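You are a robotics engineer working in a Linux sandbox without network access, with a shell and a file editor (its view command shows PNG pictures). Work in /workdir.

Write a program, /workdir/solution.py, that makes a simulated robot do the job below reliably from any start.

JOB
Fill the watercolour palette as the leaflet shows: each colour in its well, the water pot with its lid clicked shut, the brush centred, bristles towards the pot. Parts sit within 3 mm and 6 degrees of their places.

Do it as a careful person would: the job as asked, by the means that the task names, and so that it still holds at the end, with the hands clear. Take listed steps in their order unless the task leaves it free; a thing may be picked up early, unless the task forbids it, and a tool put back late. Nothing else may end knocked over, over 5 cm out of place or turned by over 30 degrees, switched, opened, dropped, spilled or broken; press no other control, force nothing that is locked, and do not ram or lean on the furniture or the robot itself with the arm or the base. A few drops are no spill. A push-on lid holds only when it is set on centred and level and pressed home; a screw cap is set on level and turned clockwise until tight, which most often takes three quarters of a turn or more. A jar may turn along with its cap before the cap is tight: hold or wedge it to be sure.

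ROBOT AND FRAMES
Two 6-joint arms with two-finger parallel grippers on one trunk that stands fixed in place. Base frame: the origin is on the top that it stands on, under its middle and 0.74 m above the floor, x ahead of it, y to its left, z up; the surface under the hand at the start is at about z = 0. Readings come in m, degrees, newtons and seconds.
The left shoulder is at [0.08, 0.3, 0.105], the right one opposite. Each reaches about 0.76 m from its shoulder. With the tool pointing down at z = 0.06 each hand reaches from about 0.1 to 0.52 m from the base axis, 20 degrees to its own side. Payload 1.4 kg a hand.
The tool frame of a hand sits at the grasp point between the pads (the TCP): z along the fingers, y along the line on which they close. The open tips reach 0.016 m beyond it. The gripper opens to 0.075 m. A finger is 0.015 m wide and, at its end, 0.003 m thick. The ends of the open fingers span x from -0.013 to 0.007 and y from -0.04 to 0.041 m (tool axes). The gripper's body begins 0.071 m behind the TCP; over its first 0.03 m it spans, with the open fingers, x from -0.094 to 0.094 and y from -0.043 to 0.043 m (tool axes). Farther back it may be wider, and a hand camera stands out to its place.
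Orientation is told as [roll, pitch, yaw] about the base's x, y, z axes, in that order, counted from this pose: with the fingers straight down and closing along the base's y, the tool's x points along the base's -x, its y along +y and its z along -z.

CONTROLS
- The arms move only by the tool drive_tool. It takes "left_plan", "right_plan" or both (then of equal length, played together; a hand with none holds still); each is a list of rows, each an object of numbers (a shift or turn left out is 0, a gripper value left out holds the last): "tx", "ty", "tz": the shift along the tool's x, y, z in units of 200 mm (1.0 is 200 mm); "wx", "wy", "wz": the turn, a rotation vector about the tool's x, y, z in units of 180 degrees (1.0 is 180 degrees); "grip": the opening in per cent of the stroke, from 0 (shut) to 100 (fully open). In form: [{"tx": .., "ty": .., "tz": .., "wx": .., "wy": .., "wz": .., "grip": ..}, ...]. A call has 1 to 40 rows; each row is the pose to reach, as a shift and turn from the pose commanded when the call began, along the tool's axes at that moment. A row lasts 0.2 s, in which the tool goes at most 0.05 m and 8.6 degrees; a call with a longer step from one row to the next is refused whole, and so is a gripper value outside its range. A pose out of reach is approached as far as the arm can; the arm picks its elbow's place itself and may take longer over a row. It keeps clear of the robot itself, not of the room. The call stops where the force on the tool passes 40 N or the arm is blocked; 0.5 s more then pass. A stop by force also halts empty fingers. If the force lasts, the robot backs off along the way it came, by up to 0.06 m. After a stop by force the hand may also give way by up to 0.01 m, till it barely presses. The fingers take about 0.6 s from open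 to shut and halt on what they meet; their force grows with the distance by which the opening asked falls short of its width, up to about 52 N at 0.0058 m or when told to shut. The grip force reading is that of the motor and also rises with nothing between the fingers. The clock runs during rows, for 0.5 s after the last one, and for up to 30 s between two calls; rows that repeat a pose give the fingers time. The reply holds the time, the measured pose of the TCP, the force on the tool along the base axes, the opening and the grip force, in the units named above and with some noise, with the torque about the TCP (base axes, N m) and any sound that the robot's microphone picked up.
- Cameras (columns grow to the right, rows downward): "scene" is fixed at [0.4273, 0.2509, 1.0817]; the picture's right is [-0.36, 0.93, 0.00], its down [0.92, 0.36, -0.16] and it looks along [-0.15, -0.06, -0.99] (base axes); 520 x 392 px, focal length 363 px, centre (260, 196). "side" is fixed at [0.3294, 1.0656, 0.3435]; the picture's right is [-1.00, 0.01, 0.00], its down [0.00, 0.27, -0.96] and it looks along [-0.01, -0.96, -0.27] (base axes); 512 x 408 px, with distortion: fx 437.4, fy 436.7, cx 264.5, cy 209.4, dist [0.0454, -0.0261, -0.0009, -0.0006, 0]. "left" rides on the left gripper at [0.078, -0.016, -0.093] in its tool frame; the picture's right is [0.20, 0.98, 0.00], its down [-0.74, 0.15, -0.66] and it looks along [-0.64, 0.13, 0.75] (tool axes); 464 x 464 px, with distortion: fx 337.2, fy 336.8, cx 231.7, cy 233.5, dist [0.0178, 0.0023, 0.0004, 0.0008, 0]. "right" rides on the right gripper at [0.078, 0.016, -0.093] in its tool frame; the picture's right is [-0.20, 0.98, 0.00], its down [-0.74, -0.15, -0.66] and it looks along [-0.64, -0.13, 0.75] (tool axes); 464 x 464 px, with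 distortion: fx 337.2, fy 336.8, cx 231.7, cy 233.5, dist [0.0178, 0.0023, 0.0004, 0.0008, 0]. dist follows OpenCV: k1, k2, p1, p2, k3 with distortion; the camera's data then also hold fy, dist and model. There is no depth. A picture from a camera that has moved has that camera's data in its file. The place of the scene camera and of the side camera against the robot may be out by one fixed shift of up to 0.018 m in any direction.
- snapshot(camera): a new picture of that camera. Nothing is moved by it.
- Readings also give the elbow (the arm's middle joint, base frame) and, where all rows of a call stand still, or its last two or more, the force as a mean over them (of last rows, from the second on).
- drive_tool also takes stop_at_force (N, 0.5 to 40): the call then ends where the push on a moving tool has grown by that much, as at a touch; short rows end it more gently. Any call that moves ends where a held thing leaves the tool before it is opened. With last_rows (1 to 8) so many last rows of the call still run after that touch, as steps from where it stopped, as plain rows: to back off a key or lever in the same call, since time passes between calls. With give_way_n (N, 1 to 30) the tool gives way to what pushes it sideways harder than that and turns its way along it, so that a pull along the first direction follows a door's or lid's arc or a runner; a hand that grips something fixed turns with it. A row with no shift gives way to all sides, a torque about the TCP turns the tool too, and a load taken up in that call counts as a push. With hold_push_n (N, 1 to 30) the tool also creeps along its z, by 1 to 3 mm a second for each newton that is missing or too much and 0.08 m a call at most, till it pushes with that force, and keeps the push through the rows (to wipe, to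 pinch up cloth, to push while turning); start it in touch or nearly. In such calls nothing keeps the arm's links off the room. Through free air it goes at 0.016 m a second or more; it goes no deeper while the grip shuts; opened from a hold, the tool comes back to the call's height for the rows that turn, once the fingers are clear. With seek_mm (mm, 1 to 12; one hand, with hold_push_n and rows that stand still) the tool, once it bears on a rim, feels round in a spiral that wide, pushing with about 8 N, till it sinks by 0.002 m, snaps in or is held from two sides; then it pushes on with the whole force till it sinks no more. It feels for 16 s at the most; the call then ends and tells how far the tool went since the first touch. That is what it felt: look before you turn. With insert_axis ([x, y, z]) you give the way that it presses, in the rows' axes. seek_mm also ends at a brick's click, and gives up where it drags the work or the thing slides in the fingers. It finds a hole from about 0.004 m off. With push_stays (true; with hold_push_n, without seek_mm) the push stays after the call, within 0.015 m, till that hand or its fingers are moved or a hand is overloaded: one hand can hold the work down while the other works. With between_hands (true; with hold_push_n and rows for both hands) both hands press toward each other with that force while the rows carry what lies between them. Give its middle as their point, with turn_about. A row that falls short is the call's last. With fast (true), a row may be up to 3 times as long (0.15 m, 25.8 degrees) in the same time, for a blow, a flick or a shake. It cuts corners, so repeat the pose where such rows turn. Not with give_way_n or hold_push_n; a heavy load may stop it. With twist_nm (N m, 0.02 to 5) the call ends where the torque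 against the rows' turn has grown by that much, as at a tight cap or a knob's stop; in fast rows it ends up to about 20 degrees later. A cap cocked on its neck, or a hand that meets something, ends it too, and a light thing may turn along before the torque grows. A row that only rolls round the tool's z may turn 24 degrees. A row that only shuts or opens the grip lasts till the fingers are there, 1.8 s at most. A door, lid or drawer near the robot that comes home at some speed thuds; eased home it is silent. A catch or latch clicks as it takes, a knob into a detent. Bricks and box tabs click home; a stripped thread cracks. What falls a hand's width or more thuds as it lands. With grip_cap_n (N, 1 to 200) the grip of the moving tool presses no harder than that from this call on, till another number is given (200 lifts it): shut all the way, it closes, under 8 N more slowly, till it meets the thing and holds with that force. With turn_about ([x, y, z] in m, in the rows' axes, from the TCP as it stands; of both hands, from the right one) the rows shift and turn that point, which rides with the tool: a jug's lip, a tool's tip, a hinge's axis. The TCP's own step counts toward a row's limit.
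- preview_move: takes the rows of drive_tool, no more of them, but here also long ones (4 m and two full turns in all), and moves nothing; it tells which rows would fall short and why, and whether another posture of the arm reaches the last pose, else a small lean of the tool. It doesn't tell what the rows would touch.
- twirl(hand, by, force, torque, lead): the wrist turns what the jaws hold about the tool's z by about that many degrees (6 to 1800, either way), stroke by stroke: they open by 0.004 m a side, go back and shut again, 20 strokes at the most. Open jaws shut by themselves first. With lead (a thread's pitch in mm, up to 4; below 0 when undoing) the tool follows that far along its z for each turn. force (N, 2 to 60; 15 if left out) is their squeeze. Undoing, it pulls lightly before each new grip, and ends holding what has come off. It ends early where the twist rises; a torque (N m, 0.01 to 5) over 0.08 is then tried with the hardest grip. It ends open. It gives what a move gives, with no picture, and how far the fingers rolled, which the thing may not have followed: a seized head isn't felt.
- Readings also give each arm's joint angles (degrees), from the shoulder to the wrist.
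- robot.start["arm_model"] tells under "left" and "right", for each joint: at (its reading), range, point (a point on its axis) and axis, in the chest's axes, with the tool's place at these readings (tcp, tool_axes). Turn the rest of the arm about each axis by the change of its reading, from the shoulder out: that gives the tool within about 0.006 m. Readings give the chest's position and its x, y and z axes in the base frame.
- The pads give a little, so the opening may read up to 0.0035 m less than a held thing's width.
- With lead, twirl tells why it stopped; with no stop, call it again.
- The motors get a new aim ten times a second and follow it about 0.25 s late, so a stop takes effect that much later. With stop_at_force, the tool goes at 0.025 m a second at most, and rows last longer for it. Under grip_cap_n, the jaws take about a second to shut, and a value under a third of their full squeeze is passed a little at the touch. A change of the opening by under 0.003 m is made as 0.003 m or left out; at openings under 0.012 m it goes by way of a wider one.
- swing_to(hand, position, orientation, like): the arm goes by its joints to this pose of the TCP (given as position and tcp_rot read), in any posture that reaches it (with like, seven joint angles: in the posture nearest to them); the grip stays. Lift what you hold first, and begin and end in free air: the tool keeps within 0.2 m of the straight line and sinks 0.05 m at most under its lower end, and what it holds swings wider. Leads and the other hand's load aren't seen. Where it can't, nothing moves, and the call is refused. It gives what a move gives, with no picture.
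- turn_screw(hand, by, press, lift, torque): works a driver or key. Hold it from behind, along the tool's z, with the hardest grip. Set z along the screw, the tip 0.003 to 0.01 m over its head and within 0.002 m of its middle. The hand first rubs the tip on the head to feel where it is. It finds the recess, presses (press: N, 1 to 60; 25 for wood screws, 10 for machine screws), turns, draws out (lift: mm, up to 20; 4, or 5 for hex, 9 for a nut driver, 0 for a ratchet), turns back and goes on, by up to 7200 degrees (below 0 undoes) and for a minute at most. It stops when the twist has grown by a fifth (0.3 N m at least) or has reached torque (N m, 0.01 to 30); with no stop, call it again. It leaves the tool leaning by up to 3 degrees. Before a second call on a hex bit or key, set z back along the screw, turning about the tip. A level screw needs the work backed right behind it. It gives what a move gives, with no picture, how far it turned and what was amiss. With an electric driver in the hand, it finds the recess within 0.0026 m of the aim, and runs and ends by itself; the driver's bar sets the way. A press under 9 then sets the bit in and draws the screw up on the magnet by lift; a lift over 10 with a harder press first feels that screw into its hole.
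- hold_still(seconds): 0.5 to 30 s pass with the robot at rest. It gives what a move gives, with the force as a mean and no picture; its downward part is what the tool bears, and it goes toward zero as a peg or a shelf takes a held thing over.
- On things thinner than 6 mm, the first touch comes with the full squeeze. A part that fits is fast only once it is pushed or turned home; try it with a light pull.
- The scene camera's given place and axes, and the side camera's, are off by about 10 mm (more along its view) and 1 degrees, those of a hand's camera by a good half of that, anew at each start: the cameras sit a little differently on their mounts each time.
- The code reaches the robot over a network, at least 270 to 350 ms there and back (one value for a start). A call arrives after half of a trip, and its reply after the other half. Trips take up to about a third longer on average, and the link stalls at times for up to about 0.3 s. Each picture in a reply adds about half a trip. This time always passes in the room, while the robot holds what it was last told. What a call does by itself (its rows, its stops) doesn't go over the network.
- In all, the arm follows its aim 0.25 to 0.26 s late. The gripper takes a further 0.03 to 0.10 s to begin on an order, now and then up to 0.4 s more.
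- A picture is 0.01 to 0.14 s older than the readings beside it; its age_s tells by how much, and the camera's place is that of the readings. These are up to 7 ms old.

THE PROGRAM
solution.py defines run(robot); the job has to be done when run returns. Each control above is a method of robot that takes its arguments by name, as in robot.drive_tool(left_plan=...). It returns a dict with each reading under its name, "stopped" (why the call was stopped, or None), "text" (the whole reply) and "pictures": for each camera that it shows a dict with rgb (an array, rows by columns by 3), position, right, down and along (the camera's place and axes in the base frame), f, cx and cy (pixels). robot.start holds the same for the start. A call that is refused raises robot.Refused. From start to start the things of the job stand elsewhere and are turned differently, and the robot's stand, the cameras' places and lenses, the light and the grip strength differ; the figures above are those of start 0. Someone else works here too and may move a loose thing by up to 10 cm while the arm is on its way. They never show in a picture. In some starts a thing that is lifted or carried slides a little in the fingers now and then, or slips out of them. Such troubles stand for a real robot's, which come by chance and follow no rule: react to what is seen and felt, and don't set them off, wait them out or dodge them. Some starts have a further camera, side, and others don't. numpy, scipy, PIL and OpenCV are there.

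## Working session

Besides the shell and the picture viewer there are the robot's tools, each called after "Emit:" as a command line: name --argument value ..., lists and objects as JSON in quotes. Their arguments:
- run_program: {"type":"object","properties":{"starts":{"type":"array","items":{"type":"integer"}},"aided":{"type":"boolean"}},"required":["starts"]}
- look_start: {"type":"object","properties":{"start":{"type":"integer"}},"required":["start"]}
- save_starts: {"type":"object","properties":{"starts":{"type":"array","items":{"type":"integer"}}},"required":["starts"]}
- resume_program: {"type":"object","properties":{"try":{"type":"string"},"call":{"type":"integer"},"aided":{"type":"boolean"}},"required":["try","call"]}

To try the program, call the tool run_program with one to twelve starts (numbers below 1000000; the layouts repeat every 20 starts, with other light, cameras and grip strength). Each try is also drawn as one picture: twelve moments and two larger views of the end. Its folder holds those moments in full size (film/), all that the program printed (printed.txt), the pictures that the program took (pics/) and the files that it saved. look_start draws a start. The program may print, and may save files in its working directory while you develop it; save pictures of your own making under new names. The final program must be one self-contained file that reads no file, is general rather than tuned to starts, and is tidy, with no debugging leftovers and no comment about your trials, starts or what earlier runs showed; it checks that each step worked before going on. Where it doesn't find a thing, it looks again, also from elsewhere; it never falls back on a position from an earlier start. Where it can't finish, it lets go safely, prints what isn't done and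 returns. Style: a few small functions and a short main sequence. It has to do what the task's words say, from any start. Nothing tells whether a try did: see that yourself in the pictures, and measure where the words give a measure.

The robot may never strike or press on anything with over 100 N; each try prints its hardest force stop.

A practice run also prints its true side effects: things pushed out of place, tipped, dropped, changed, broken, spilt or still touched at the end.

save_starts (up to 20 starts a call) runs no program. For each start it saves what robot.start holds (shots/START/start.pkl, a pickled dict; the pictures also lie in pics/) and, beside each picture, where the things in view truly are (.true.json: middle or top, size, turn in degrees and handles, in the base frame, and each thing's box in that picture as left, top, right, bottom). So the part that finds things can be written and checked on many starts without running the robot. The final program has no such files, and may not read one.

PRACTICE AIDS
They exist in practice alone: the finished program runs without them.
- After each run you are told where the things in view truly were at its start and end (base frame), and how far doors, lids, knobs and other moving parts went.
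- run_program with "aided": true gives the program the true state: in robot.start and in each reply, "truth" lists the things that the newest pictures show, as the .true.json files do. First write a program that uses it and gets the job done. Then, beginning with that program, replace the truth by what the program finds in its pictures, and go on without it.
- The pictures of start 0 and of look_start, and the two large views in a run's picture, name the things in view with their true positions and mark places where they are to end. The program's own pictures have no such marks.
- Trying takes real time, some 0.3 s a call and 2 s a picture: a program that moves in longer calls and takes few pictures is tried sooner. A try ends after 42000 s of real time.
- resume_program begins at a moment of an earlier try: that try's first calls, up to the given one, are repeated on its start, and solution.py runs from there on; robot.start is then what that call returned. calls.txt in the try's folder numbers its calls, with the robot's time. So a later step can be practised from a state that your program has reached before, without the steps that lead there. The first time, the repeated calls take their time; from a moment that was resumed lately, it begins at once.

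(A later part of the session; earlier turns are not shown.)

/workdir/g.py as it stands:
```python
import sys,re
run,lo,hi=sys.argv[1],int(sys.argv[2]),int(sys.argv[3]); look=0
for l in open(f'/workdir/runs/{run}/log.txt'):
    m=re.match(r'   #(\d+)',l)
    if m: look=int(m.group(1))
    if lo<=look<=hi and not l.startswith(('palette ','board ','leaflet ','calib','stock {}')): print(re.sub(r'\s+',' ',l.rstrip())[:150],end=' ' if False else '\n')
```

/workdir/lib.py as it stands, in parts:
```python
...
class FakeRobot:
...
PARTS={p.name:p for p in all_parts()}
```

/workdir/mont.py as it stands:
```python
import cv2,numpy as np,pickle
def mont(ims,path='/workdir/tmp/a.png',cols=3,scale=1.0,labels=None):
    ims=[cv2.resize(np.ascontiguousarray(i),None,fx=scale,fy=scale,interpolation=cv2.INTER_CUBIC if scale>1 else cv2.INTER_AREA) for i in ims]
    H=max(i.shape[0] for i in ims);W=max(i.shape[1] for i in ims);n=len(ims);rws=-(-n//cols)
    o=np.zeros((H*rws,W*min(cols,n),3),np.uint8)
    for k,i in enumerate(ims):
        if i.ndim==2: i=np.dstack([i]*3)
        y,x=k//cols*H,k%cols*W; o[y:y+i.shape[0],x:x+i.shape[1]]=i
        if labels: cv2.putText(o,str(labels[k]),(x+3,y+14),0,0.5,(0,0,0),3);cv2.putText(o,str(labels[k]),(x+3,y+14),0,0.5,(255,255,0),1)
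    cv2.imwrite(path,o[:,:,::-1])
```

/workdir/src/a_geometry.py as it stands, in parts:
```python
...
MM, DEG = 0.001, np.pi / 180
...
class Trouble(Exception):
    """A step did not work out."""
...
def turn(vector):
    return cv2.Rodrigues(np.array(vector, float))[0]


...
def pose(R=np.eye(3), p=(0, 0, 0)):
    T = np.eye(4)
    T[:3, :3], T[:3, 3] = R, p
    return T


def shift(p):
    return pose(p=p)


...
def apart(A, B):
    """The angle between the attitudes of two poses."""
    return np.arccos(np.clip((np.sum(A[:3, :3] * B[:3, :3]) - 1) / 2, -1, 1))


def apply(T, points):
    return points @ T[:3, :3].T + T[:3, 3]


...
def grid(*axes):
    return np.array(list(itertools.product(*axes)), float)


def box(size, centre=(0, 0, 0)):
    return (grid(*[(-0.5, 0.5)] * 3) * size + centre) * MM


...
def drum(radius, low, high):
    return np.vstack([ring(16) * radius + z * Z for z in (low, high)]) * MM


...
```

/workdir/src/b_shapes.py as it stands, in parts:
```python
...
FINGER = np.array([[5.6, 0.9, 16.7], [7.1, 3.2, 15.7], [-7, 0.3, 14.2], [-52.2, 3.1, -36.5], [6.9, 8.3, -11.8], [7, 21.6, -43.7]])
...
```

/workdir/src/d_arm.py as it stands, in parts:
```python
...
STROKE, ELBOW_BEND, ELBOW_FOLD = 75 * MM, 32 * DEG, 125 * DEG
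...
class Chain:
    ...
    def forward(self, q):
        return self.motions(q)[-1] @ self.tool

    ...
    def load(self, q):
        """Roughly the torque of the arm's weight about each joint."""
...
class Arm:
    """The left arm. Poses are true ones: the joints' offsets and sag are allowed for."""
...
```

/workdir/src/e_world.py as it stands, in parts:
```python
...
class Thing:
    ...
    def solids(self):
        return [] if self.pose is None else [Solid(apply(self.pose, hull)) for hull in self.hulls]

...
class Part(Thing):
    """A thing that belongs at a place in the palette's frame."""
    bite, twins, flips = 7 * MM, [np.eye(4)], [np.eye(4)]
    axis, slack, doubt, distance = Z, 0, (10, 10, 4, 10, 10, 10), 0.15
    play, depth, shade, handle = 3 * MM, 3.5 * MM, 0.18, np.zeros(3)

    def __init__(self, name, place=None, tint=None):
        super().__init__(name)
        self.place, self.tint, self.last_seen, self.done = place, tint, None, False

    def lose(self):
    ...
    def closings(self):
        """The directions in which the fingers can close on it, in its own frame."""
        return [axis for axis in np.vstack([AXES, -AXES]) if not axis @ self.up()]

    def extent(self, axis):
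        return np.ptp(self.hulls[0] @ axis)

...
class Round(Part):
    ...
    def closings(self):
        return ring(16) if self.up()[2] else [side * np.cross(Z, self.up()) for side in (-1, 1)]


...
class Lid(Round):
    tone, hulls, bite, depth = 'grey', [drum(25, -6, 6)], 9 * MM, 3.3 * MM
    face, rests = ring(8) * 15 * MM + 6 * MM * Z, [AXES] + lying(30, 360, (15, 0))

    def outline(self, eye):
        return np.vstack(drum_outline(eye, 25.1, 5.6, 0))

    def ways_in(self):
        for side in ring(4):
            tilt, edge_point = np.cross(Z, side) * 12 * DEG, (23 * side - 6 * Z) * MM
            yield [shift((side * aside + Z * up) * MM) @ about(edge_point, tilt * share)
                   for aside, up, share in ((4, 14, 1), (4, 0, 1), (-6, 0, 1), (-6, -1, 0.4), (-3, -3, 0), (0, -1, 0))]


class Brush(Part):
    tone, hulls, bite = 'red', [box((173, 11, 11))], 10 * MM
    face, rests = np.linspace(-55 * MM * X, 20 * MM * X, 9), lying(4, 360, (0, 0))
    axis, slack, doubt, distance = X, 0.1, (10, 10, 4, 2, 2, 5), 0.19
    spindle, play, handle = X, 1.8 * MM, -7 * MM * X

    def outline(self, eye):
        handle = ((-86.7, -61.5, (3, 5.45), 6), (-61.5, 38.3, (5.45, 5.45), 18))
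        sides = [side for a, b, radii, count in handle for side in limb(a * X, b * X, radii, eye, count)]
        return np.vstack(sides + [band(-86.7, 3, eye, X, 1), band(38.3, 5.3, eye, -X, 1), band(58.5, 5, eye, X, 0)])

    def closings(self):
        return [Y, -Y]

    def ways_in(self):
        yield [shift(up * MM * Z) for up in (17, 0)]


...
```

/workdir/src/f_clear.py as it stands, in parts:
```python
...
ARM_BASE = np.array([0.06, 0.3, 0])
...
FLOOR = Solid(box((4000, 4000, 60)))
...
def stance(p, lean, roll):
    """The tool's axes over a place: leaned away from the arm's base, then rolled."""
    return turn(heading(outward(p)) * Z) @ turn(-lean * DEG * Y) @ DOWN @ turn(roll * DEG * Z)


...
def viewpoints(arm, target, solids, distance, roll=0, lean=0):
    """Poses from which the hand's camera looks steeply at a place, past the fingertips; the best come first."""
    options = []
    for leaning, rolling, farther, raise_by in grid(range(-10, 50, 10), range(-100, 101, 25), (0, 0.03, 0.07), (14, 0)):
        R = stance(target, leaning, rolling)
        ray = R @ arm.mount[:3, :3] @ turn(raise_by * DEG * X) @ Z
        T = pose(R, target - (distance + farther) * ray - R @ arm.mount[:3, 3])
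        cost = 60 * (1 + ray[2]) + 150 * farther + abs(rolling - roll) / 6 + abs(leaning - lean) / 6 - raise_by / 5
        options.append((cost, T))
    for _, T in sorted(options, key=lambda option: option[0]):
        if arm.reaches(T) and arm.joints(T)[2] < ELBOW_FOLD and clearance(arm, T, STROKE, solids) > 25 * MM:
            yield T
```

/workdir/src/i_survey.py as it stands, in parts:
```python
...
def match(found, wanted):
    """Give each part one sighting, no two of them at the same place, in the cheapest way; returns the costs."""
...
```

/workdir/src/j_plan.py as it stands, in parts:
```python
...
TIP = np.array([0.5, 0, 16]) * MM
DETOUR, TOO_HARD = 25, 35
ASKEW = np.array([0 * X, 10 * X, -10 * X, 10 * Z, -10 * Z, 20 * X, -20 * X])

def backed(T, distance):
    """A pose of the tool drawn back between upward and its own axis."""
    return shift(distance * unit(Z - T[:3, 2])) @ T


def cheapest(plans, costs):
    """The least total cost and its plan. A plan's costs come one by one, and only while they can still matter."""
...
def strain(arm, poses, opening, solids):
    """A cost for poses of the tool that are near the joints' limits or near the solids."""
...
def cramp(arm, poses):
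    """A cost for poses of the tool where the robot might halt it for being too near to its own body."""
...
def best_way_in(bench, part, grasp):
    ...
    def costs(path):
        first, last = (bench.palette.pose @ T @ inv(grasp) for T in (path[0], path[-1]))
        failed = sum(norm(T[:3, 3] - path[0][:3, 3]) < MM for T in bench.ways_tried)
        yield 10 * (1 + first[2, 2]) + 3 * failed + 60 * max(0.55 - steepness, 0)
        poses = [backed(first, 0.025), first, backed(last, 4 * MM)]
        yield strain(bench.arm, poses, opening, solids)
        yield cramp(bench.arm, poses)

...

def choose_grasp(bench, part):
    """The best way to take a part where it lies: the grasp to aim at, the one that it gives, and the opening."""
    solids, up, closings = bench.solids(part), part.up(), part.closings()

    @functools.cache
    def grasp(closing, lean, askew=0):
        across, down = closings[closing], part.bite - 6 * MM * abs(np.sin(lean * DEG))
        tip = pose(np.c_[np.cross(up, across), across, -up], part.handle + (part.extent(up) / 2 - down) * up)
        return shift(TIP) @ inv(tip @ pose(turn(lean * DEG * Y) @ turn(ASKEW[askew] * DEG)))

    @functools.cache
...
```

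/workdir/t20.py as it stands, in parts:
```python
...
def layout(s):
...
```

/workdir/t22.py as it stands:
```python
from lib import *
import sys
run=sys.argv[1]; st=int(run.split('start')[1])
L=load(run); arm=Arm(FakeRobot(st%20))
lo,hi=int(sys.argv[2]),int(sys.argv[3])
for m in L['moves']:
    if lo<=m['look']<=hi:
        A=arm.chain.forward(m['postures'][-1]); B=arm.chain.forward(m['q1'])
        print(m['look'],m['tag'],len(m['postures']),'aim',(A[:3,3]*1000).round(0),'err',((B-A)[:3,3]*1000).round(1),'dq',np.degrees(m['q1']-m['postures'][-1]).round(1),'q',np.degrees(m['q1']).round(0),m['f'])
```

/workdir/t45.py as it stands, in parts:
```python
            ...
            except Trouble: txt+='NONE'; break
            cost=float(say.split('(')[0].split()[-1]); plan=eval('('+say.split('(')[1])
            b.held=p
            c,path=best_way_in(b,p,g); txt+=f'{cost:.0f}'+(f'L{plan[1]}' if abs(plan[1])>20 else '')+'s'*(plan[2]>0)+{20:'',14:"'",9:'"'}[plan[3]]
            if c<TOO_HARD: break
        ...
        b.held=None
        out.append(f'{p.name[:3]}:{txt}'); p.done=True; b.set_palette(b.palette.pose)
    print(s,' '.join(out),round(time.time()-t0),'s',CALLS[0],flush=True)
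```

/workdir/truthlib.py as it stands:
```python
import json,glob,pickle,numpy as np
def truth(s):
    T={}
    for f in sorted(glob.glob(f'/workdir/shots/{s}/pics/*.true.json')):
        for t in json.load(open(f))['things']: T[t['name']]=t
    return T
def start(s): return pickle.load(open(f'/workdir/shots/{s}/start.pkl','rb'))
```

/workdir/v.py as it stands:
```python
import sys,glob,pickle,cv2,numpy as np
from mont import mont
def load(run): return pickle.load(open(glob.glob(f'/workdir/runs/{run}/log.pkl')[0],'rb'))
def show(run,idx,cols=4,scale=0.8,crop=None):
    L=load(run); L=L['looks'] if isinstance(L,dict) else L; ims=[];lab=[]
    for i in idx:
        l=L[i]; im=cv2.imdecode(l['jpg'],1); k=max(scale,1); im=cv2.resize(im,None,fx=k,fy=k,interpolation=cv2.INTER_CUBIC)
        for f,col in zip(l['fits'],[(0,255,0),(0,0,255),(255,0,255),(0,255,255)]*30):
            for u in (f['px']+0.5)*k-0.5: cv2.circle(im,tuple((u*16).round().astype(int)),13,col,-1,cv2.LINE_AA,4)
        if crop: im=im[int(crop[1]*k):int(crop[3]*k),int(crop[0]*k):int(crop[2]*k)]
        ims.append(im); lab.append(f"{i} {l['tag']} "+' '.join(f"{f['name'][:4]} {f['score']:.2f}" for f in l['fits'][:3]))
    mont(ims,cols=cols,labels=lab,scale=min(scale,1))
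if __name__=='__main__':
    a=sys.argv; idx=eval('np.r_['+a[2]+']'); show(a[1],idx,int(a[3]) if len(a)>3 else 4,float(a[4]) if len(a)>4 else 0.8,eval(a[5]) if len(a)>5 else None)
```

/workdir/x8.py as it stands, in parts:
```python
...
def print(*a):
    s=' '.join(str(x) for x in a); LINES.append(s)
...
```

View /workdir/tmp/a.png

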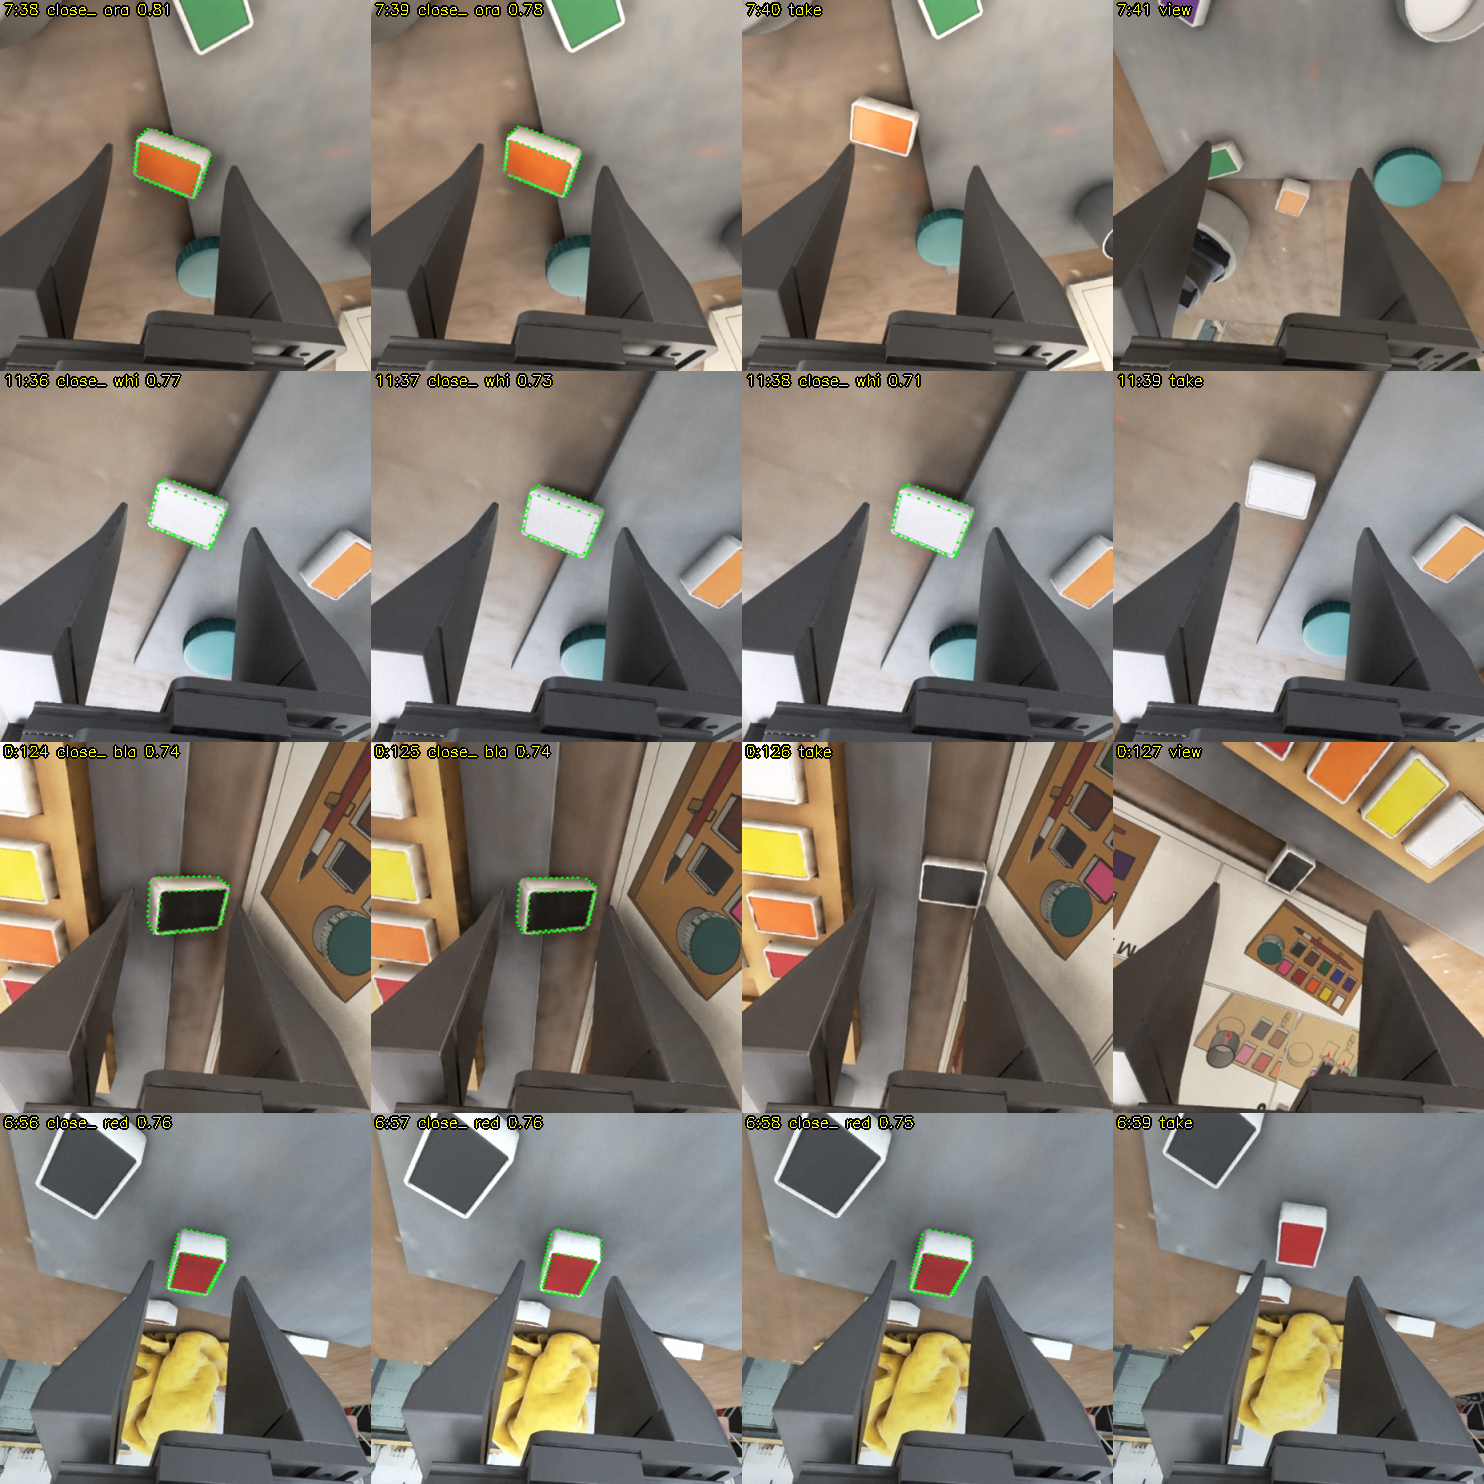

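```bash
cd /workdir && cat > t46.py <<'EOF'
from lib import *
import sys,re,glob
# all closings: opening after grip, grasp before (from last fit), plan
for d in sorted(glob.glob(f'/workdir/runs/{sys.argv[1]}_start*'),key=lambda d:int(d.split('start')[1])):
    run=d.split('/')[-1]; L=load(run); lines=open(d+'/log.txt').read().split('\n'); plans={}; look=0
    for l in lines:
        m=re.match(r'   #(\d+)',l)
        if m: look=int(m.group(1))
        if l.startswith('take '): plans[look]=l[5:]
    M=L['moves']
    for i,m in enumerate(M):
        if m['tag']=='grip' and M[i-1]['tag']=='settle' and m['opening']<M[i-1]['opening']:
            l=L['looks'][m['look']-1]; k=max(j for j in plans if j<m['look']); name=plans[k]
            s=''
            if l['fits']:
                g=inv(l['tool'])@l['fits'][-1]['T']; s=f"{(g[:3,3]*1000).round(1)} tilt {np.degrees(np.arccos(l['fits'][-1]['T'][2,2])):.0f}"
            again=M[i+1]['tag']=='grip'
            if again or len(sys.argv)>2: print(run[4:],m['look'],name,'open',round(m['opening']*1000,1),s,'REOPEN'*again, 'f',M[i-1]['f'],m['f'])
EOF
python3 t46.py 018; python3 t46.py 018 all | grep -v ", 0, 20)" | cut -c1-110 | head -40
```

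```text
start0 126 black pan 28.1 (3, 10, 6, 9) open 0.0 [-2.   0.4 18.4] tilt 27 REOPEN f [-7.2, 5.8, -2.0] [0.7, -0.1, 0.5]
start6 59 red pan 6.3 (0, -20, 0, 20) open 0.3 [ 3.8  0.1 19.4] tilt 1 REOPEN f [0.4, 0.7, 0.7] [-0.6, -0.5, 0.9]
start7 40 orange pan 15.2 (1, 0, 5, 20) open 0.0 [-0.3 -0.9 15.3] tilt 24 REOPEN f [0.3, 1.1, -0.6] [0.5, -0.1, 1.2]
start11 39 white pan 17.4 (1, 10, 5, 20) open 0.0 [-0.6  0.5 17.1] tilt 18 REOPEN f [0.1, -0.1, 0.1] [0.1, 2.3, -0.1]
start11 46 yellow pan 49.4 (1, -45, 2, 20) open 0.0  REOPEN f [10.8, 2.4, -0.3] [-0.2, -1.1, -0.1]
start0 107 green pan 10.6 (0, 10, 1, 20) open 23.5 [ 0.8 -0.4 17.8] tilt 2  f [-1.0, 0.5, 0.3] [-1.3, -0.7, 0.
start0 126 black pan 28.1 (3, 10, 6, 9) open 0.0 [-2.   0.4 18.4] tilt 27 REOPEN f [-7.2, 5.8, -2.0] [0.7, -0.
start3 41 orange pan 21.7 (1, -30, 2, 20) open 35.5 [ 3.5 -1.8 20.3] tilt 24  f [-0.4, 2.0, -0.7] [-1.2, 4.8, 
start3 139 lid 7.6 (4, 0, 1, 20) open 49.6 [ 0.6 -0.9 12.7] tilt 15  f [0.0, -2.9, 1.0] [0.0, -1.0, -0.2]
start6 25 white pan 15.8 (1, 15, 3, 20) open 35.4 [ 0.3  0.2 17.6] tilt 1  f [0.2, 0.2, 0.2] [-1.0, 1.1, -0.7]
start6 36 yellow pan 50.5 (3, -40, 2, 20) open 36.4   f [8.5, 1.6, -0.6] [-2.5, -0.2, -0.8]
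start7 30 yellow pan 24.8 (0, -30, 1, 20) open 23.1 [ 3.5  0.8 19.8] tilt 0  f [2.9, -0.4, 0.8] [-2.1, -0.8, -
start7 40 orange pan 15.2 (1, 0, 5, 20) open 0.0 [-0.3 -0.9 15.3] tilt 24 REOPEN f [0.3, 1.1, -0.6] [0.5, -0.1
start11 39 white pan 17.4 (1, 10, 5, 20) open 0.0 [-0.6  0.5 17.1] tilt 18 REOPEN f [0.1, -0.1, 0.1] [0.1, 2.3
start11 46 yellow pan 49.4 (1, -45, 2, 20) open 0.0  REOPEN f [10.8, 2.4, -0.3] [-0.2, -1.1, -0.1]
start11 53 yellow pan 58.6 (0, -50, 5, 20) open 23.3   f [-5.6, 0.5, -0.8] [-0.8, -0.6, 0.2]
start14 47 red pan 54.8 (1, -45, 1, 20) open 36.5   f [-1.8, 1.0, 0.1] [0.6, -0.1, -0.4]
```

```bash
cd /workdir && cat > t47.py <<'EOF'
from lib import *
import sys,re,glob
# residual of the tool against the goal after each settle in close_in (world mm) 
rows=[]
for d in sorted(glob.glob(f'/workdir/runs/{sys.argv[1]}_start*'),key=lambda d:int(d.split('start')[1])):
    run=d.split('/')[-1]; L=load(run); arm=Arm(FakeRobot(int(run.split('start')[1])%20)); M=L['moves']
    for i,m in enumerate(M):
        if m['tag']=='grip' and M[i-1]['tag']=='settle' and m['opening']<M[i-1]['opening']:
            j=i-1
            while M[j-1]['tag']=='settle': j-=1
            errs=[]
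            for k in range(j,i):
                A=arm.chain.forward(M[k]['postures'][-1]); B=arm.chain.forward(M[k]['q1']); errs.append((B-A)[2,3]*1000)
            l=L['looks'][m['look']-1]; bite=np.nan
            if l['fits'] and 'pan' in l['fits'][-1]['name']:
                g=inv(l['fits'][-1]['T'])@l['tool']; bite=7-apply(g,FINGER[:3]*[1,0,1]*MM)[:,2].min()*1000
            rows.append((norm(l['tool'][:2,3]-ARM_BASE[:2]),run[9:],m['look'],np.round(errs,1),round(bite,1),round(m['opening']*1000,1)))
rows.sort(key=lambda r:r[0])
for r in rows[::1]:
    if r[0]>0.42 or r[4]<6 : print(f'{r[0]:.2f}',*r[1:])
b=np.array([r[4] for r in rows]); print(np.nanpercentile(b,[5,25,50,75,95]), np.bincount([len(r[3]) for r in rows]))
EOF
python3 t47.py 018; python3 t22.py 018_start6 55 59
```

```text
0.12 11 118 [-0.4  0.5 -0.2] 5.1 35.5
0.13 13 81 [ 0.  -0.5] 5.5 35.3
0.14 17 79 [-2.3  0.   0.3] 4.6 23.2
0.15 3 94 [0.7 0.3] 5.2 35.2
0.26 3 72 [ 0.1 -0.6] 5.4 23.3
0.28 0 107 [-0.7 -0.1] 5.1 23.5
0.36 11 39 [-1.4 -0.4 -0.9] 5.4 0.0
0.40 14 112 [-4. -1. -0.] 5.7 35.4
0.42 7 109 [-0.1  0.1 -0.7] 7.9 23.4
0.42 0 80 [-0.5  0.4 -2.7] 9.8 23.5
0.43 14 30 [-1.6 -0.3] 7.0 35.4
0.43 0 54 [ 0.2 -1.5] 8.1 35.5
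0.43 3 64 [-0.8 -0.7] 7.1 35.5
0.43 13 90 [-0.6 -1.3] 7.8 35.7
0.44 13 63 [-2.2 -0.3 -1.9] 8.6 23.6
0.44 13 71 [-0.2 -1.7] 6.9 23.2
0.44 6 159 [-0.3 -1.4] nan 48.6
0.45 14 105 [-0.6 -2.1] nan 35.1
0.45 6 100 [-1.2 -1.3] 8.2 23.5
0.45 17 23 [-0.3 -0.6] 6.8 35.0
0.45 13 127 [ 0.2 -0.2 -2.1] 9.2 23.2
0.46 14 131 [ 0.2 -2.9 -1.2] nan 49.3
0.46 7 57 [ 0.2 -0.3  0. ] 7.1 23.1
0.47 3 119 [ 0.1 -0.9 -0.9] 8.0 23.3
0.47 0 126 [-0.5 -1.  -0.4] 4.2 0.0
0.47 17 31 [-0.3 -0.3] 6.8 35.2
0.47 0 133 [-0.7 -0.6 -1. ] 7.3 23.0
0.47 3 113 [-2.  -1.5  1.6] 4.6 35.2
0.48 14 79 [ 0.1 -1.9] 8.1 23.2
0.48 3 41 [0.1 0.5 1.9] 4.7 35.5
0.49 0 154 [ 1.3 -2.6  0.7] nan 49.2
0.50 11 144 [-0.4 -0.9 -2. ] 8.5 23.3
0.50 3 32 [-1.2  1.7  0.5] 6.7 22.9
0.51 6 94 [ 0.5  1.7 -1.1] nan 35.0
0.51 14 96 [-0.   0.2] 6.1 35.1
0.51 7 119 [ 1.  -2.8 -2.4] 8.9 23.1
0.51 17 105 [2.1 1.6 1. ] 5.9 23.2
0.52 3 80 [ 0.1 -1.5] nan 35.2
0.52 6 59 [-3.3  0.1  0.6] 5.1 0.3
0.52 6 66 [-2.   0.1 -2.1] 8.8 35.4
0.53 6 25 [0.9 0. ] 5.7 35.4
0.53 6 134 [ 1.6 -1.8 -3.2] 10.3 23.1
0.53 0 116 [-1.1 -0.2] 6.0 23.5
0.54 11 128 [0.3 0.2] nan 35.0
0.54 11 79 [-0.9 -0.2 -0.3] 6.7 35.0
0.55 3 103 [-2.9 -0.6] 6.9 23.3
0.56 13 109 [-4.3  0.9 -0.1] nan 35.3
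0.56 3 50 [2.3 0.1] nan 22.9
0.56 7 96 [-2.1 -4.9 -4.3] nan 13.2
0.57 6 118 [-2.   1.7 -0.6] nan 23.1
0.58 7 30 [-3.  -3.6  0.2] 5.3 23.1
0.58 0 63 [-2.6  0.3 -1.1] nan 23.0
0.61 14 47 [ 0.  -0.3] nan 36.5
0.61 0 40 [-4.2 -0.3 -1.3] nan 35.3
0.62 13 37 [3.  1.5] nan 23.2
0.62 17 55 [ 1.4 -0.8 -1.2] nan 23.2
0.62 11 46 [-4.  -2.1 -2.8] nan 0.0
0.63 6 36 [-0.7  0.  -0. ] nan 36.4
0.63 11 53 [-1.9 -1.2 -2.5] nan 23.3
[5.1  6.8  7.45 8.07 9.07] [ 0  0 76 52]
55 travel 9 aim [570. 320.  63.] err [0.5 0.2 2.5] dq [-0.1 -0.6  0.6 -0.5 -0.4 -0.2] q [ -2.  57.  33.  77. 102.  48.] [-1.7, 0.3, 0.0]
56 settle 17 aim [573. 322.  45.] err [-1.3  0.1 -3.3] dq [-0.  -0.1  0.9 -0.5 -0.  -0.1] q [ -2.  57.  39.  72. 103.  48.] [1.5, 0.2, -0.4]
57 settle 15 aim [574. 323.  38.] err [0.3 0.3 0.1] dq [-0.1  0.1 -0.3  0.1 -0.1 -0.2] q [ -2.  57.  40.  71. 103.  47.] [0.9, 0.5, 0.3]
58 settle 14 aim [574. 323.  37.] err [0.7 0.2 0.6] dq [ 0.   0.  -0.1 -0.   0.2  0.2] q [ -2.  57.  40.  71. 103.  48.] [0.4, 0.7, 0.7]
59 grip 2 aim [574. 323.  37.] err [0.  0.2 3. ] dq [-0.  -0.6  0.4 -0.2 -0.  -0.2] q [ -2.  56.  41.  71. 103.  48.] [-0.6, -0.5, 0.9]
59 grip 2 aim [574. 323.  37.] err [0.3 0.3 2.2] dq [ 0.  -0.1 -0.2  0.1  0.1 -0.1] q [ -2.  56.  40.  71. 103.  48.] [-2.9, -1.2, -0.8]
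59 glide 3 aim [571. 319.  58.] err [-0.   1.3  0.9] dq [-0.2 -0.1  0.1 -0.1 -0.2 -0.3] q [ -2.  57.  34.  76. 103.  48.] [-5.0, -0.3, -1.7]
```

```bash
cd /workdir && cat > t48.py <<'EOF'
from lib import *
import sys,re,glob
rows=[]
for d in sorted(glob.glob(f'/workdir/runs/{sys.argv[1]}_start*'),key=lambda d:int(d.split('start')[1])):
    run=d.split('/')[-1]; L=load(run); lines=open(d+'/log.txt').read().split('\n'); look=0
    for n,l in enumerate(lines):
        m=re.match(r'   #(\d+)',l)
        if m: look=int(m.group(1))
        if l.startswith('   height'):
            k=L['looks'][look]; f=k['fits'][0]
            g=inv(f['T'])@k['tool']; bite=PARTS[f['name']].extent(Z)*500-apply(g,FINGER[:3]*[1,0,1]*MM)[:,2].min()*1000 if f['name'] in PARTS else np.nan
            home=[x for x in lines[n:n+8] if x.startswith('home?')]
            rows.append((f['name'].split()[-1],round(bite,1),float(l.split()[1]),run[9:],look,'FAIL'*lines[n+1].startswith('attempt'),home[0].split('[')[1] if home else ''))
rows.sort()
P=np.array([r[1:3] for r in rows if r[0]=='pan'])
for lo in range(3,12): s=P[(P[:,0]>=lo)&(P[:,0]<lo+1),1]; print(lo,len(s),s.round(1))
for r in rows:
    if r[0]!='pan' or r[5]: print(*r)
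EOF
python3 t48.py 018
```

```text
3 1 [-0.1]
4 4 [0.1 2.6 0.3 1.1]
5 12 [0.2 0.5 1.1 1.8 0.6 1.6 0.2 0.5 0.5 0.6 0.7 0.8]
6 29 [ 0.2  0.3  0.6  0.4  1.2 -0.4  1.1  0.2  0.4  0.7  0.   0.7  0.1  1.1  0.2  0.4  1.6 -0.2 -0.1  0.2  0.5  0.1  0.2  0.2  0.5  0.3  0.3  0.5  3.8]
7 24 [ 0.2 -0.2  0.4  0.5  0.5  0.9  0.1  0.3  0.1  0.1  0.2  1.2  1.6 -0.   0.7  0.9  0.8  0.8  0.1  0.5  0.8 -0.5  0.8  0.9]
8 9 [-0.2  1.2  0.1 -0.  -0.2  0.2  0.2  0.3  0.4]
9 0 []
10 1 [0.2]
11 0 []
brush 9.0 -1.0 11 177   0.7 -0.1 -1.3  0.1 -0.1 -0. ]
brush 9.0 -0.5 14 144   0.6 -0.5 -1.   0.5 -0.2 -0. ]
brush 9.0 -0.3 17 173   0.6  0.4 -0.6  0.2 -0.2  0.1]
brush 9.0 0.8 17 162  -1.7 -0.4  0.4  0.1  0.3  0.2]
brush 9.6 0.7 3 151   0.7 -0.5  0.   0.1 -0.2 -0.1]
brush 9.7 0.0 13 158  -0.1 -0.6 -1.1 -0.1  0.1 -0.1]
brush 9.9 0.7 0 168  -1.1 -0.2  1.1 -0.6  0.1  0.1]
brush 10.8 -0.3 6 170   0.3  0.   0.2 -0.1 -0.2  0.5]
brush 11.1 0.0 7 153  -0.1 -0.3 -0.2  0.4 -0.1  0.5]
lid 8.1 0.6 7 144  -0.1 -0.8  0.6  0.2  0.1 -0. ]
lid 8.3 -0.1 13 149  -0.4  0.3  0.4 -0.1  0.1 -0. ]
lid 8.7 1.6 11 168  -0.  -0.2  1.2 -0.2  0.1 -0. ]
lid 8.7 2.0 17 151   0.4 -0.3  0.4  0.3  0.7 -0. ]
lid 8.8 -0.3 6 161  -0.2  0.5  0.  -0.3  0.3 -0. ]
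lid 9.1 2.1 0 157  -1.1  1.1  0.2  0.2 -0.1  0. ]
lid 9.4 2.6 3 142   0.1  0.4 -0.1  0.1 -0.1 -0. ]
lid 9.8 0.3 14 134  -0.4  0.2 -0.7  0.6  0.5 -0.1]
pan 6.9 3.8 7 77 FAIL 
pot 12.8 -0.4 17 141   0.4  0.2 -0.3  0.1  0.8 -0. ]
pot 14.7 -2.4 14 124  -0.4 -0.3 -1.9  0.8  0.5  0. ]
pot 14.8 -1.4 0 147  -0.5 -0.1 -1.1 -0.2  0.1 -0. ]
pot 14.9 -1.3 11 159  -0.2 -0.2 -0.9 -0.2  0.  -0. ]
pot 15.0 4.8 6 153  -1.   0.3 -1.9 -0.   0.5 -0. ]
pot 15.1 -1.3 7 136  -0.6 -0.7 -0.5  0.2  0.1  0. ]
pot 15.4 -1.4 13 140  -0.2  0.1 -0.9 -0.   0.1 -0. ]
pot 15.6 -0.8 3 133  -0.6 -0.3 -0.4 -0.  -0.1  0. ]
```

```bash
cd /workdir && python3 - <<'EOF'
def sub(f,a,b,n=1):
    s=open(f).read(); assert s.count(a)>=1,(f,a); open(f,'w').write(s.replace(a,b,n))
sub('src/j_plan.py','''        across, down = closings[closing], part.bite - 6 * MM * abs(np.sin(lean * DEG))
        tip = pose(np.c_[np.cross(up, across), across, -up], part.handle + (part.extent(up) / 2 - down) * up)
        return shift(TIP) @ inv(tip @ pose(turn(lean * DEG * Y) @ turn(ASKEW[askew] * DEG)))
''','''        across, R = closings[closing], turn(lean * DEG * Y) @ turn(ASKEW[askew] * DEG)
        lowest = ((FINGER[:3] * [MM, 0, MM] - TIP) @ R[2]).max() - abs(R[2, 1]) * part.extent(across) / 4
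        down = part.bite - lowest + 5 * MM * (1 - np.cos(lean * DEG))
        tip = pose(np.c_[np.cross(up, across), across, -up] @ R, part.handle + (part.extent(up) / 2 - down) * up)
        return shift(TIP) @ inv(tip)
''')
sub('src/j_plan.py',"backed(last, 4 * MM)]","backed(last, 6 * MM)]")
sub('src/e_world.py',"bite, twins, flips = 7 * MM,","bite, twins, flips = 9 * MM,")
sub('src/e_world.py',"[drum(25, -6, 6)], 9 * MM,","[drum(25, -6, 6)], 9.5 * MM,")
sub('src/e_world.py',"[box((173, 11, 11))], 10 * MM","[box((173, 11, 11))], 10.5 * MM")
sub('src/f_clear.py','''    for leaning, rolling, farther, raise_by in grid(range(-10, 50, 10), range(-100, 101, 25), (0, 0.03, 0.07), (14, 0)):
        R = stance(target, leaning, rolling)
        ray = R @ arm.mount[:3, :3] @ turn(raise_by * DEG * X) @ Z
        T = pose(R, target - (distance + farther) * ray - R @ arm.mount[:3, 3])
        cost = 60 * (1 + ray[2]) + 150 * farther + abs(rolling - roll) / 6 + abs(leaning - lean) / 6 - raise_by / 5
        options.append((cost, T))
''','''    for leaning, rolling, farther in grid(range(-10, 50, 10), range(-100, 101, 25), (0, 0.03, 0.07)):
        R = stance(target, leaning, rolling)
        for up, aside in ((14, 0), (0, 0), (16, 20), (16, -20)):
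            ray = R @ arm.mount[:3, :3] @ turn(np.radians([up, aside, 0])) @ Z
            cost = 60 * (1 + ray[2]) + 150 * farther + abs(rolling - roll) / 6 + abs(leaning - lean) / 6 - up / 5 + abs(aside)
            options.append((cost, pose(R, target - (distance + farther) * ray - R @ arm.mount[:3, 3])))
''')
EOF
python3 g.py 018_start6 141 147; python3 g.py 018_start17 35 41; python3 g.py 018_start13 108 116
cat > t49.py <<'EOF'
from t45 import *
b=layout(7)
for y in np.arange(-0.2,0.25,0.03):
    line=''
    for x in np.arange(0.0,0.22,0.02):
        t=np.array([x,y,0.01])
        if norm(t[:2])<0.07: line+='  # '; continue
        n=len(list(itertools.islice(viewpoints(b.arm,t,b.solids()+[FLOOR],0.15),12)))
        line+=f'{n:3d} '
    print(f'{y:5.2f}',line)
EOF
python3 t49.py
```

```text
 #141 sees water pot 0.77 [ 1.5 0.4 0.2 -0.8 -0.3 -0. ]
 mismatch 2.1
 #142 sees water pot 0.77 [-0.8 -0.2 0.1 -0.8 -0.2 -0. ]
 mismatch 2.0
 #143 sees water pot 0.74 [-0.3 -0.3 0.2 -1. -0.2 0. ]
 mismatch 2.1
 #144 sees water pot 0.72 [ 0.4 0.3 0. -1.1 -0.1 0. ]
 mismatch 2.1
 #145 check_held water pot 0.71 [-0.3 0.5 0.1 -0.9 -0.1 0. ]
way in 0.0
 STOPPED drive_tool stopped in row 5 (left hand): the held thing left the tool; the commanded pose is now the measured one
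attempt: stopped in row 5 (left hand): the held thing left the tool; the commanded pose is now the measured one
stock {'water pot': 7.0}
 #147 sees water pot 0.74 [ 0.5 -0.6 1.6 -0.2 -0.7 0. ]
 mismatch 1.5
take water pot 0.3 (8, 0, 0, 20)
 #35 check_palette palette 0.66 [-0.3 -0.1 -0.3 0. -0. -0.2]
 #35 sees yellow pan 0.65 [ 0.5 -0.4 0.6 0.1 -0.5 -0.1] in palette [ 0.5 -0.4 0.6]
 mismatch 1.6
home? yellow pan [ 0.5 -0.4 0.6 0.1 -0.2 -0.1]
== yellow pan True t 241.0 cpu 41 (array([-1.2, -0.6, -0. ]), 0, 0.0)
 #36 sees orange pan 0.71 [-0.1 3. 1. 1.7 -0.3 -1.9]
 mismatch 0.7
take orange pan 1.4 (0, 0, 0, 20)
 #37 sees orange pan 0.77 [ 0.9 0. -0.5 -9.2 -0.3 -0.4]
 mismatch 1.1
 #38 sees orange pan 0.75 [-0.5 -0.3 -0.8 -1.1 -0.2 0.1]
 mismatch 2.1
 #39 sees orange pan 0.70 [ 0.2 -0.6 -0.1 -1.3 -0.3 0.1]
 mismatch 2.3
 STOPPED drive_tool stopped in row 3 (left hand): the held thing left the tool; the commanded pose is now the measured one
attempt: stopped in row 3 (left hand): the held thing left the tool; the commanded pose is now the measured one
stock {'orange pan': 3.8}
 #41 sees orange pan 0.74 [ 1.4 -2.2 -0. 0.6 0.4 0.2]
 mismatch 0.6
take orange pan 2.5 (1, 0, 0, 20)
 #111 sees brown pan 0.84 [ 0.1 -0.6 0.9 0.4 0.5 0.3]
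 mismatch 2.0
take brown pan 1.9 (0, 0, 0, 20)
 #112 sees brown pan 0.05 [-0.6 -0.7 -0.6 0.6 3.1 -0.4]
 mismatch 3.6
attempt: the brown pan is not where it was
stock {'brown pan': 4.0}
 #114 sees brown pan 0.76 [-0.4 -1.6 -0.5 1.1 -0.5 -0.2]
 mismatch 2.2
take brown pan 2.1 (1, 0, 0, 20)
 #115 sees brown pan 0.77 [-0.3 -0.1 0.2 1.5 -1.5 0.1]
 mismatch 1.8
 #116 sees brown pan 0.75 [-0.1 0.8 -0.2 1.5 -1.4 0.4]
 mismatch 2.5
-0.20   0   0   0   0   0   0   2   4   7  12  12 
-0.17   0   0   0   0   0   0   5   7  10  12  12 
-0.14   0   0   0   0   0   2   6  10  12  12  12 
-0.11   0   0   0   0   0   5  10  12  12  12  12 
-0.08   0   0   0   0   1   8  12  12  12  12  12 
-0.05   #   #   #   0   3  10  12  12  12  12  12 
-0.02   #   #   #   #   4  12  12  12  12  12  12 
 0.01   #   #   #   #   9  12  12  12  12  12  12 
 0.04   #   #   #   5  12  12  12  12  12  12  12 
 0.07   3   2   2   9  12  12  12  12  12  12  12 
 0.10   5   1   4   8  12  12  12  12  12  12  12 
 0.13   7   4   5   8  12  12  12  12  12  12  12 
 0.16   7   5   5   8  12  12  12  12  12  12  12 
 0.19  12   5   3   4  12  12  12  12  12  12  12 
 0.22   7   3   1   2   5   8  12  12  12  12  12 
 0.25   8   2   0   0   0   2   8  11  12  12  12 
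```

```bash
cd /workdir && (timeout 550 python3 t45.py 'range(0,20,2)' > tmp/p0.txt 2>&1 &) ; timeout 550 python3 t45.py 'range(1,20,2)' > tmp/p1.txt 2>&1; sleep 5; cat tmp/p0.txt tmp/p1.txt
```

```text
0 whi:1 yel:47L-50>[40,0]1 ora:6 red:46L-50>[50,0]0 pin:1 pur:1 blu:1 gre:16s bro:12 bla:32s" wat:0 lid:4 bru:1 11 s 24
2 whi:1 yel:19L-30 ora:1 red:1 pin:1 pur:1 blu:2 gre:1 bro:4 bla:19L-30 wat:0 lid:3 bru:1 5 s 8
4 whi:1 yel:18L-30 ora:10s red:1 pin:1 pur:1 blu:1 gre:1 bro:6 bla:2 wat:0 lid:4 bru:1 4 s 8
6 whi:13s yel:69L-40s'>[40,0]1 ora:1 red:6 pin:0 pur:2 blu:46L-50>[40,0]1 gre:0 bro:44L-45>[45,0]0 bla:6 wat:0 lid:3 bru:1 8 s 24
8 whi:2 yel:4 ora:1 red:43L-45>[45,0]1 pin:1 pur:6 blu:18L-30 gre:1 bro:45L-45>[45,0]1 bla:2 wat:0 lid:2 bru:1 8 s 22
10 whi:19L35 yel:19L-30 ora:1 red:1 pin:1 pur:1 blu:1 gre:1 bro:33L-25s" bla:2 wat:0 lid:9L-25 bru:1 8 s 10
12 whi:55L-70>[40,0]1 yel:2 ora:1 red:40L-30s' pin:6 pur:1 blu:1 gre:1 bro:5 bla:1 wat:0 lid:2 bru:1 10 s 10
14 whi:1 yel:1 ora:1 red:71L-45s'>[45,0]1 pin:1 pur:1 blu:2 gre:5 bro:7 bla:42L-40>[40,0]1 wat:0 lid:2 bru:1 8 s 12
16 whi:1 yel:12L-25 ora:0 red:2 pin:1 pur:1 blu:1 gre:1 bro:6 bla:3 wat:0 lid:2 bru:1 4 s 6
18 whi:1 yel:3 ora:44s red:1 pin:1 pur:1 blu:1 gre:4 bro:19L-30 bla:7 wat:0 lid:4 bru:1 9 s 16
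1 whi:1 yel:12L-25 ora:0 red:18L-30 pin:3 pur:5 blu:1 gre:2' bro:12L-25 bla:6' wat:0 lid:2 bru:1 6 s 8
3 whi:1 yel:5 ora:11' red:43L-40>[40,0]0 pin:1 pur:8 blu:42L-45>[45,0]1 gre:4 bro:12L-25 bla:4 wat:0 lid:7 bru:1 8 s 16
5 whi:1 yel:50L-65>[45,0]1 ora:1 red:19L-30 pin:18L-30 pur:1 blu:1 gre:2 bro:1 bla:3 wat:0 lid:2 bru:1 6 s 8
7 whi:2 yel:40L-30s' ora:16s red:1 pin:2 pur:1 blu:1 gre:3 bro:67L-30>[100,90]49s>[45,0]1 bla:6 wat:0 lid:2 bru:1 20 s 110
9 whi:1 yel:6 ora:1 red:3 pin:0 pur:1 blu:44L-30s' gre:8 bro:19L-30 bla:5 wat:0 lid:3 bru:1 8 s 20
11 whi:47L-55>[55,0]1 yel:71L-45s>[45,0]1 ora:0 red:12L-25 pin:1 pur:1 blu:1 gre:7 bro:40L-40>[40,0]1 bla:4 wat:0 lid:2 bru:1 13 s 36
13 whi:1 yel:46L-45>[45,0]1 ora:1 red:2 pin:2 pur:6 blu:1 gre:1 bro:42L-45>[45,0]1 bla:2 wat:0 lid:2 bru:1 7 s 10
15 whi:0 yel:19L-30 ora:1 red:45L-50>[40,0]1 pin:1 pur:4 blu:7 gre:1 bro:4 bla:4 wat:0 lid:4 bru:1 6 s 24
17 whi:16s' yel:2 ora:0 red:45L-30s pin:1 pur:7 blu:1 gre:4 bro:4 bla:3 wat:0 lid:8s bru:2 8 s 42
19 whi:1 yel:1 ora:2 red:4 pin:4 pur:1 blu:1 gre:7 bro:47L-55>[55,0]0 bla:6 wat:0 lid:2 bru:1 6 s 18
```

```bash
cd /workdir && python3 - <<'EOF'
s=open('src/j_plan.py').read()
i=s.index('def choose_grasp')
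s=s[:i]+'''def grasp_for(part, closing, lean, yaw=0, tilt=0, shy=0):
    """The grasp of fingers that close one way and lean about it; they may stand askew, and shy of their full bite."""
    up, across = part.up(), part.closings()[closing]
    R = turn(np.radians([tilt, 0, yaw])) @ turn(lean * DEG * Y)
    lowest = ((FINGER[:3] * [MM, 0, MM] - TIP) @ R[2]).max() - abs(R[2, 1]) * part.extent(across) / 4
    down = part.bite - lowest + (5 - 5 * np.cos(lean * DEG) - shy) * MM
    tip = pose(np.c_[np.cross(up, across), across, -up] @ R, part.handle + (part.extent(up) / 2 - down) * up)
    return shift(TIP) @ inv(tip)


def choose_grasp(bench, part):
    """The best way to take a part where it lies: the grasp to aim at, the one that it gives, and the opening."""
    solids = bench.solids(part)

    @functools.cache
    def onward(way, closing, lean):
        return way(bench, part, grasp_for(part, closing, lean))[0]

    def shape(closing, lean, askew, shy, spare):
        aim = grasp_for(part, closing, lean, *askew, shy)
        return aim, grasp_for(part, closing, lean), min(part.extent(aim[1, :3]) + spare * MM, STROKE)

    def costs(plan):
        closing, lean, (yaw, tilt), shy, spare = plan
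        yield abs(lean) / 5 + yaw ** 2 / 50 + abs(tilt) / 1.5 + 2 * shy + 60 / spare - 3
        way_in = onward(best_way_in, closing, lean)
        yield min(way_in, DETOUR)
        aim, _, opening = shape(*plan)
        poses = [backed(part.pose @ inv(aim), back) for back in (0.03, 0.01, 0)]
        yield strain(bench.arm, poses, opening, solids) + 4 * sum(apart(poses[-1], T) < 25 * DEG for T in bench.grasps_tried)
        if way_in > DETOUR:
            yield (way_in if way_in < TOO_HARD else onward(best_way_down, closing, lean)) - DETOUR
        yield cramp(bench.arm, poses)

    cost, plan = cheapest(itertools.product(range(len(part.closings())), range(-70, 71, 5), ASKEW, (0, 3), (20, 14, 9)), costs)
    print('take', part.name, round(cost, 1), plan)
    if plan is None:
        raise Trouble(f'there is no way to take the {part.name}')
    return shape(*plan)
'''
s=s.replace("ASKEW = np.array([0 * X, 10 * X, -10 * X, 10 * Z, -10 * Z, 20 * X, -20 * X])","ASKEW = [(0, 0)] + [pair for degrees in (10, -10, 20, -20) for pair in ((degrees, 0), (0, degrees))]")
open('src/j_plan.py','w').write(s)
s=open('t45.py').read()
s=s.replace("""plan=eval('('+say.split('(')[1])""","plan=eval(say[say.index('('):])").replace("""+'s'*(plan[2]>0)+{20:'',14:"'",9:'"'}[plan[3]]""","""+(f'y{plan[2][0]}' if plan[2][0] else '')+(f't{plan[2][1]}' if plan[2][1] else '')+'^'*(plan[3]>0)+{20:'',14:"'",9:'"'}[plan[4]]""").replace("out.append(f'{p.name[:3]}:{txt}')","out+=[f'{p.name[:3]}:{txt}']*(len(txt)>1)")
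open('t45.py','w').write(s)
EOF
(timeout 550 python3 t45.py 'range(0,20,2)' > tmp/p0.txt 2>&1 &) ; timeout 550 python3 t45.py 'range(1,20,2)' > tmp/p1.txt 2>&1; sleep 5; cat tmp/p0.txt tmp/p1.txt
```

```text
0 yel:47L-50>[40,0]1 ora:5y-10 red:45L-45y-10>[45,0]0 gre:11y20 bro:9y10 bla:30t-20" 35 s 40
2 yel:19L-30 bla:14L-25y-10 24 s 14
4 yel:18L-30 ora:10t10 26 s 12
6 whi:13t-10 yel:62L-45y20>[45,0]1 blu:45L-45y10>[45,0]1 bro:44L-45>[45,0]0 37 s 38
8 red:43L-45>[45,0]1 blu:18L-30 bro:44L-40y10>[40,0]1 28 s 26
10 whi:19L35 yel:19L-30 bro:21L-30y10 lid:9L-25 32 s 12
12 whi:28L40y20 red:36L-30t10^' bro:4y10 26 s 10
14 red:53L-45y20>[45,0]1 bla:42L-40>[40,0]1 32 s 24
16 yel:12L-25 20 s 6
18 ora:35t20^ bro:19L-30 30 s 22
1 yel:12L-25 red:18L-30 gre:2' bro:12L-25 bla:6' 24 s 14
3 ora:11' red:43L-40>[40,0]0 pur:6y10 blu:42L-45>[45,0]1 bro:12L-25 42 s 18
5 yel:50L-65>[45,0]1 red:14L-25y-10 pin:18L-30 25 s 8
7 yel:36L-30t10^' ora:16t20 bro:67L-30>[100,90]49t10>[45,0]1 47 s 114
9 blu:31L35t-10 bro:19L-30 25 s 16
11 whi:38t20^ yel:49L-45y10>[45,0]1 red:12L-25 bro:40L-40>[40,0]1 35 s 32
13 yel:46L-45>[45,0]1 bro:42L-45>[45,0]1 26 s 14
15 yel:19L-30 red:45L-50>[40,0]1 30 s 24
17 whi:16t10' red:46L-45y-10>[45,0]1 lid:8t10 43 s 258
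19 bro:47L-55>[55,0]0 24 s 32
```

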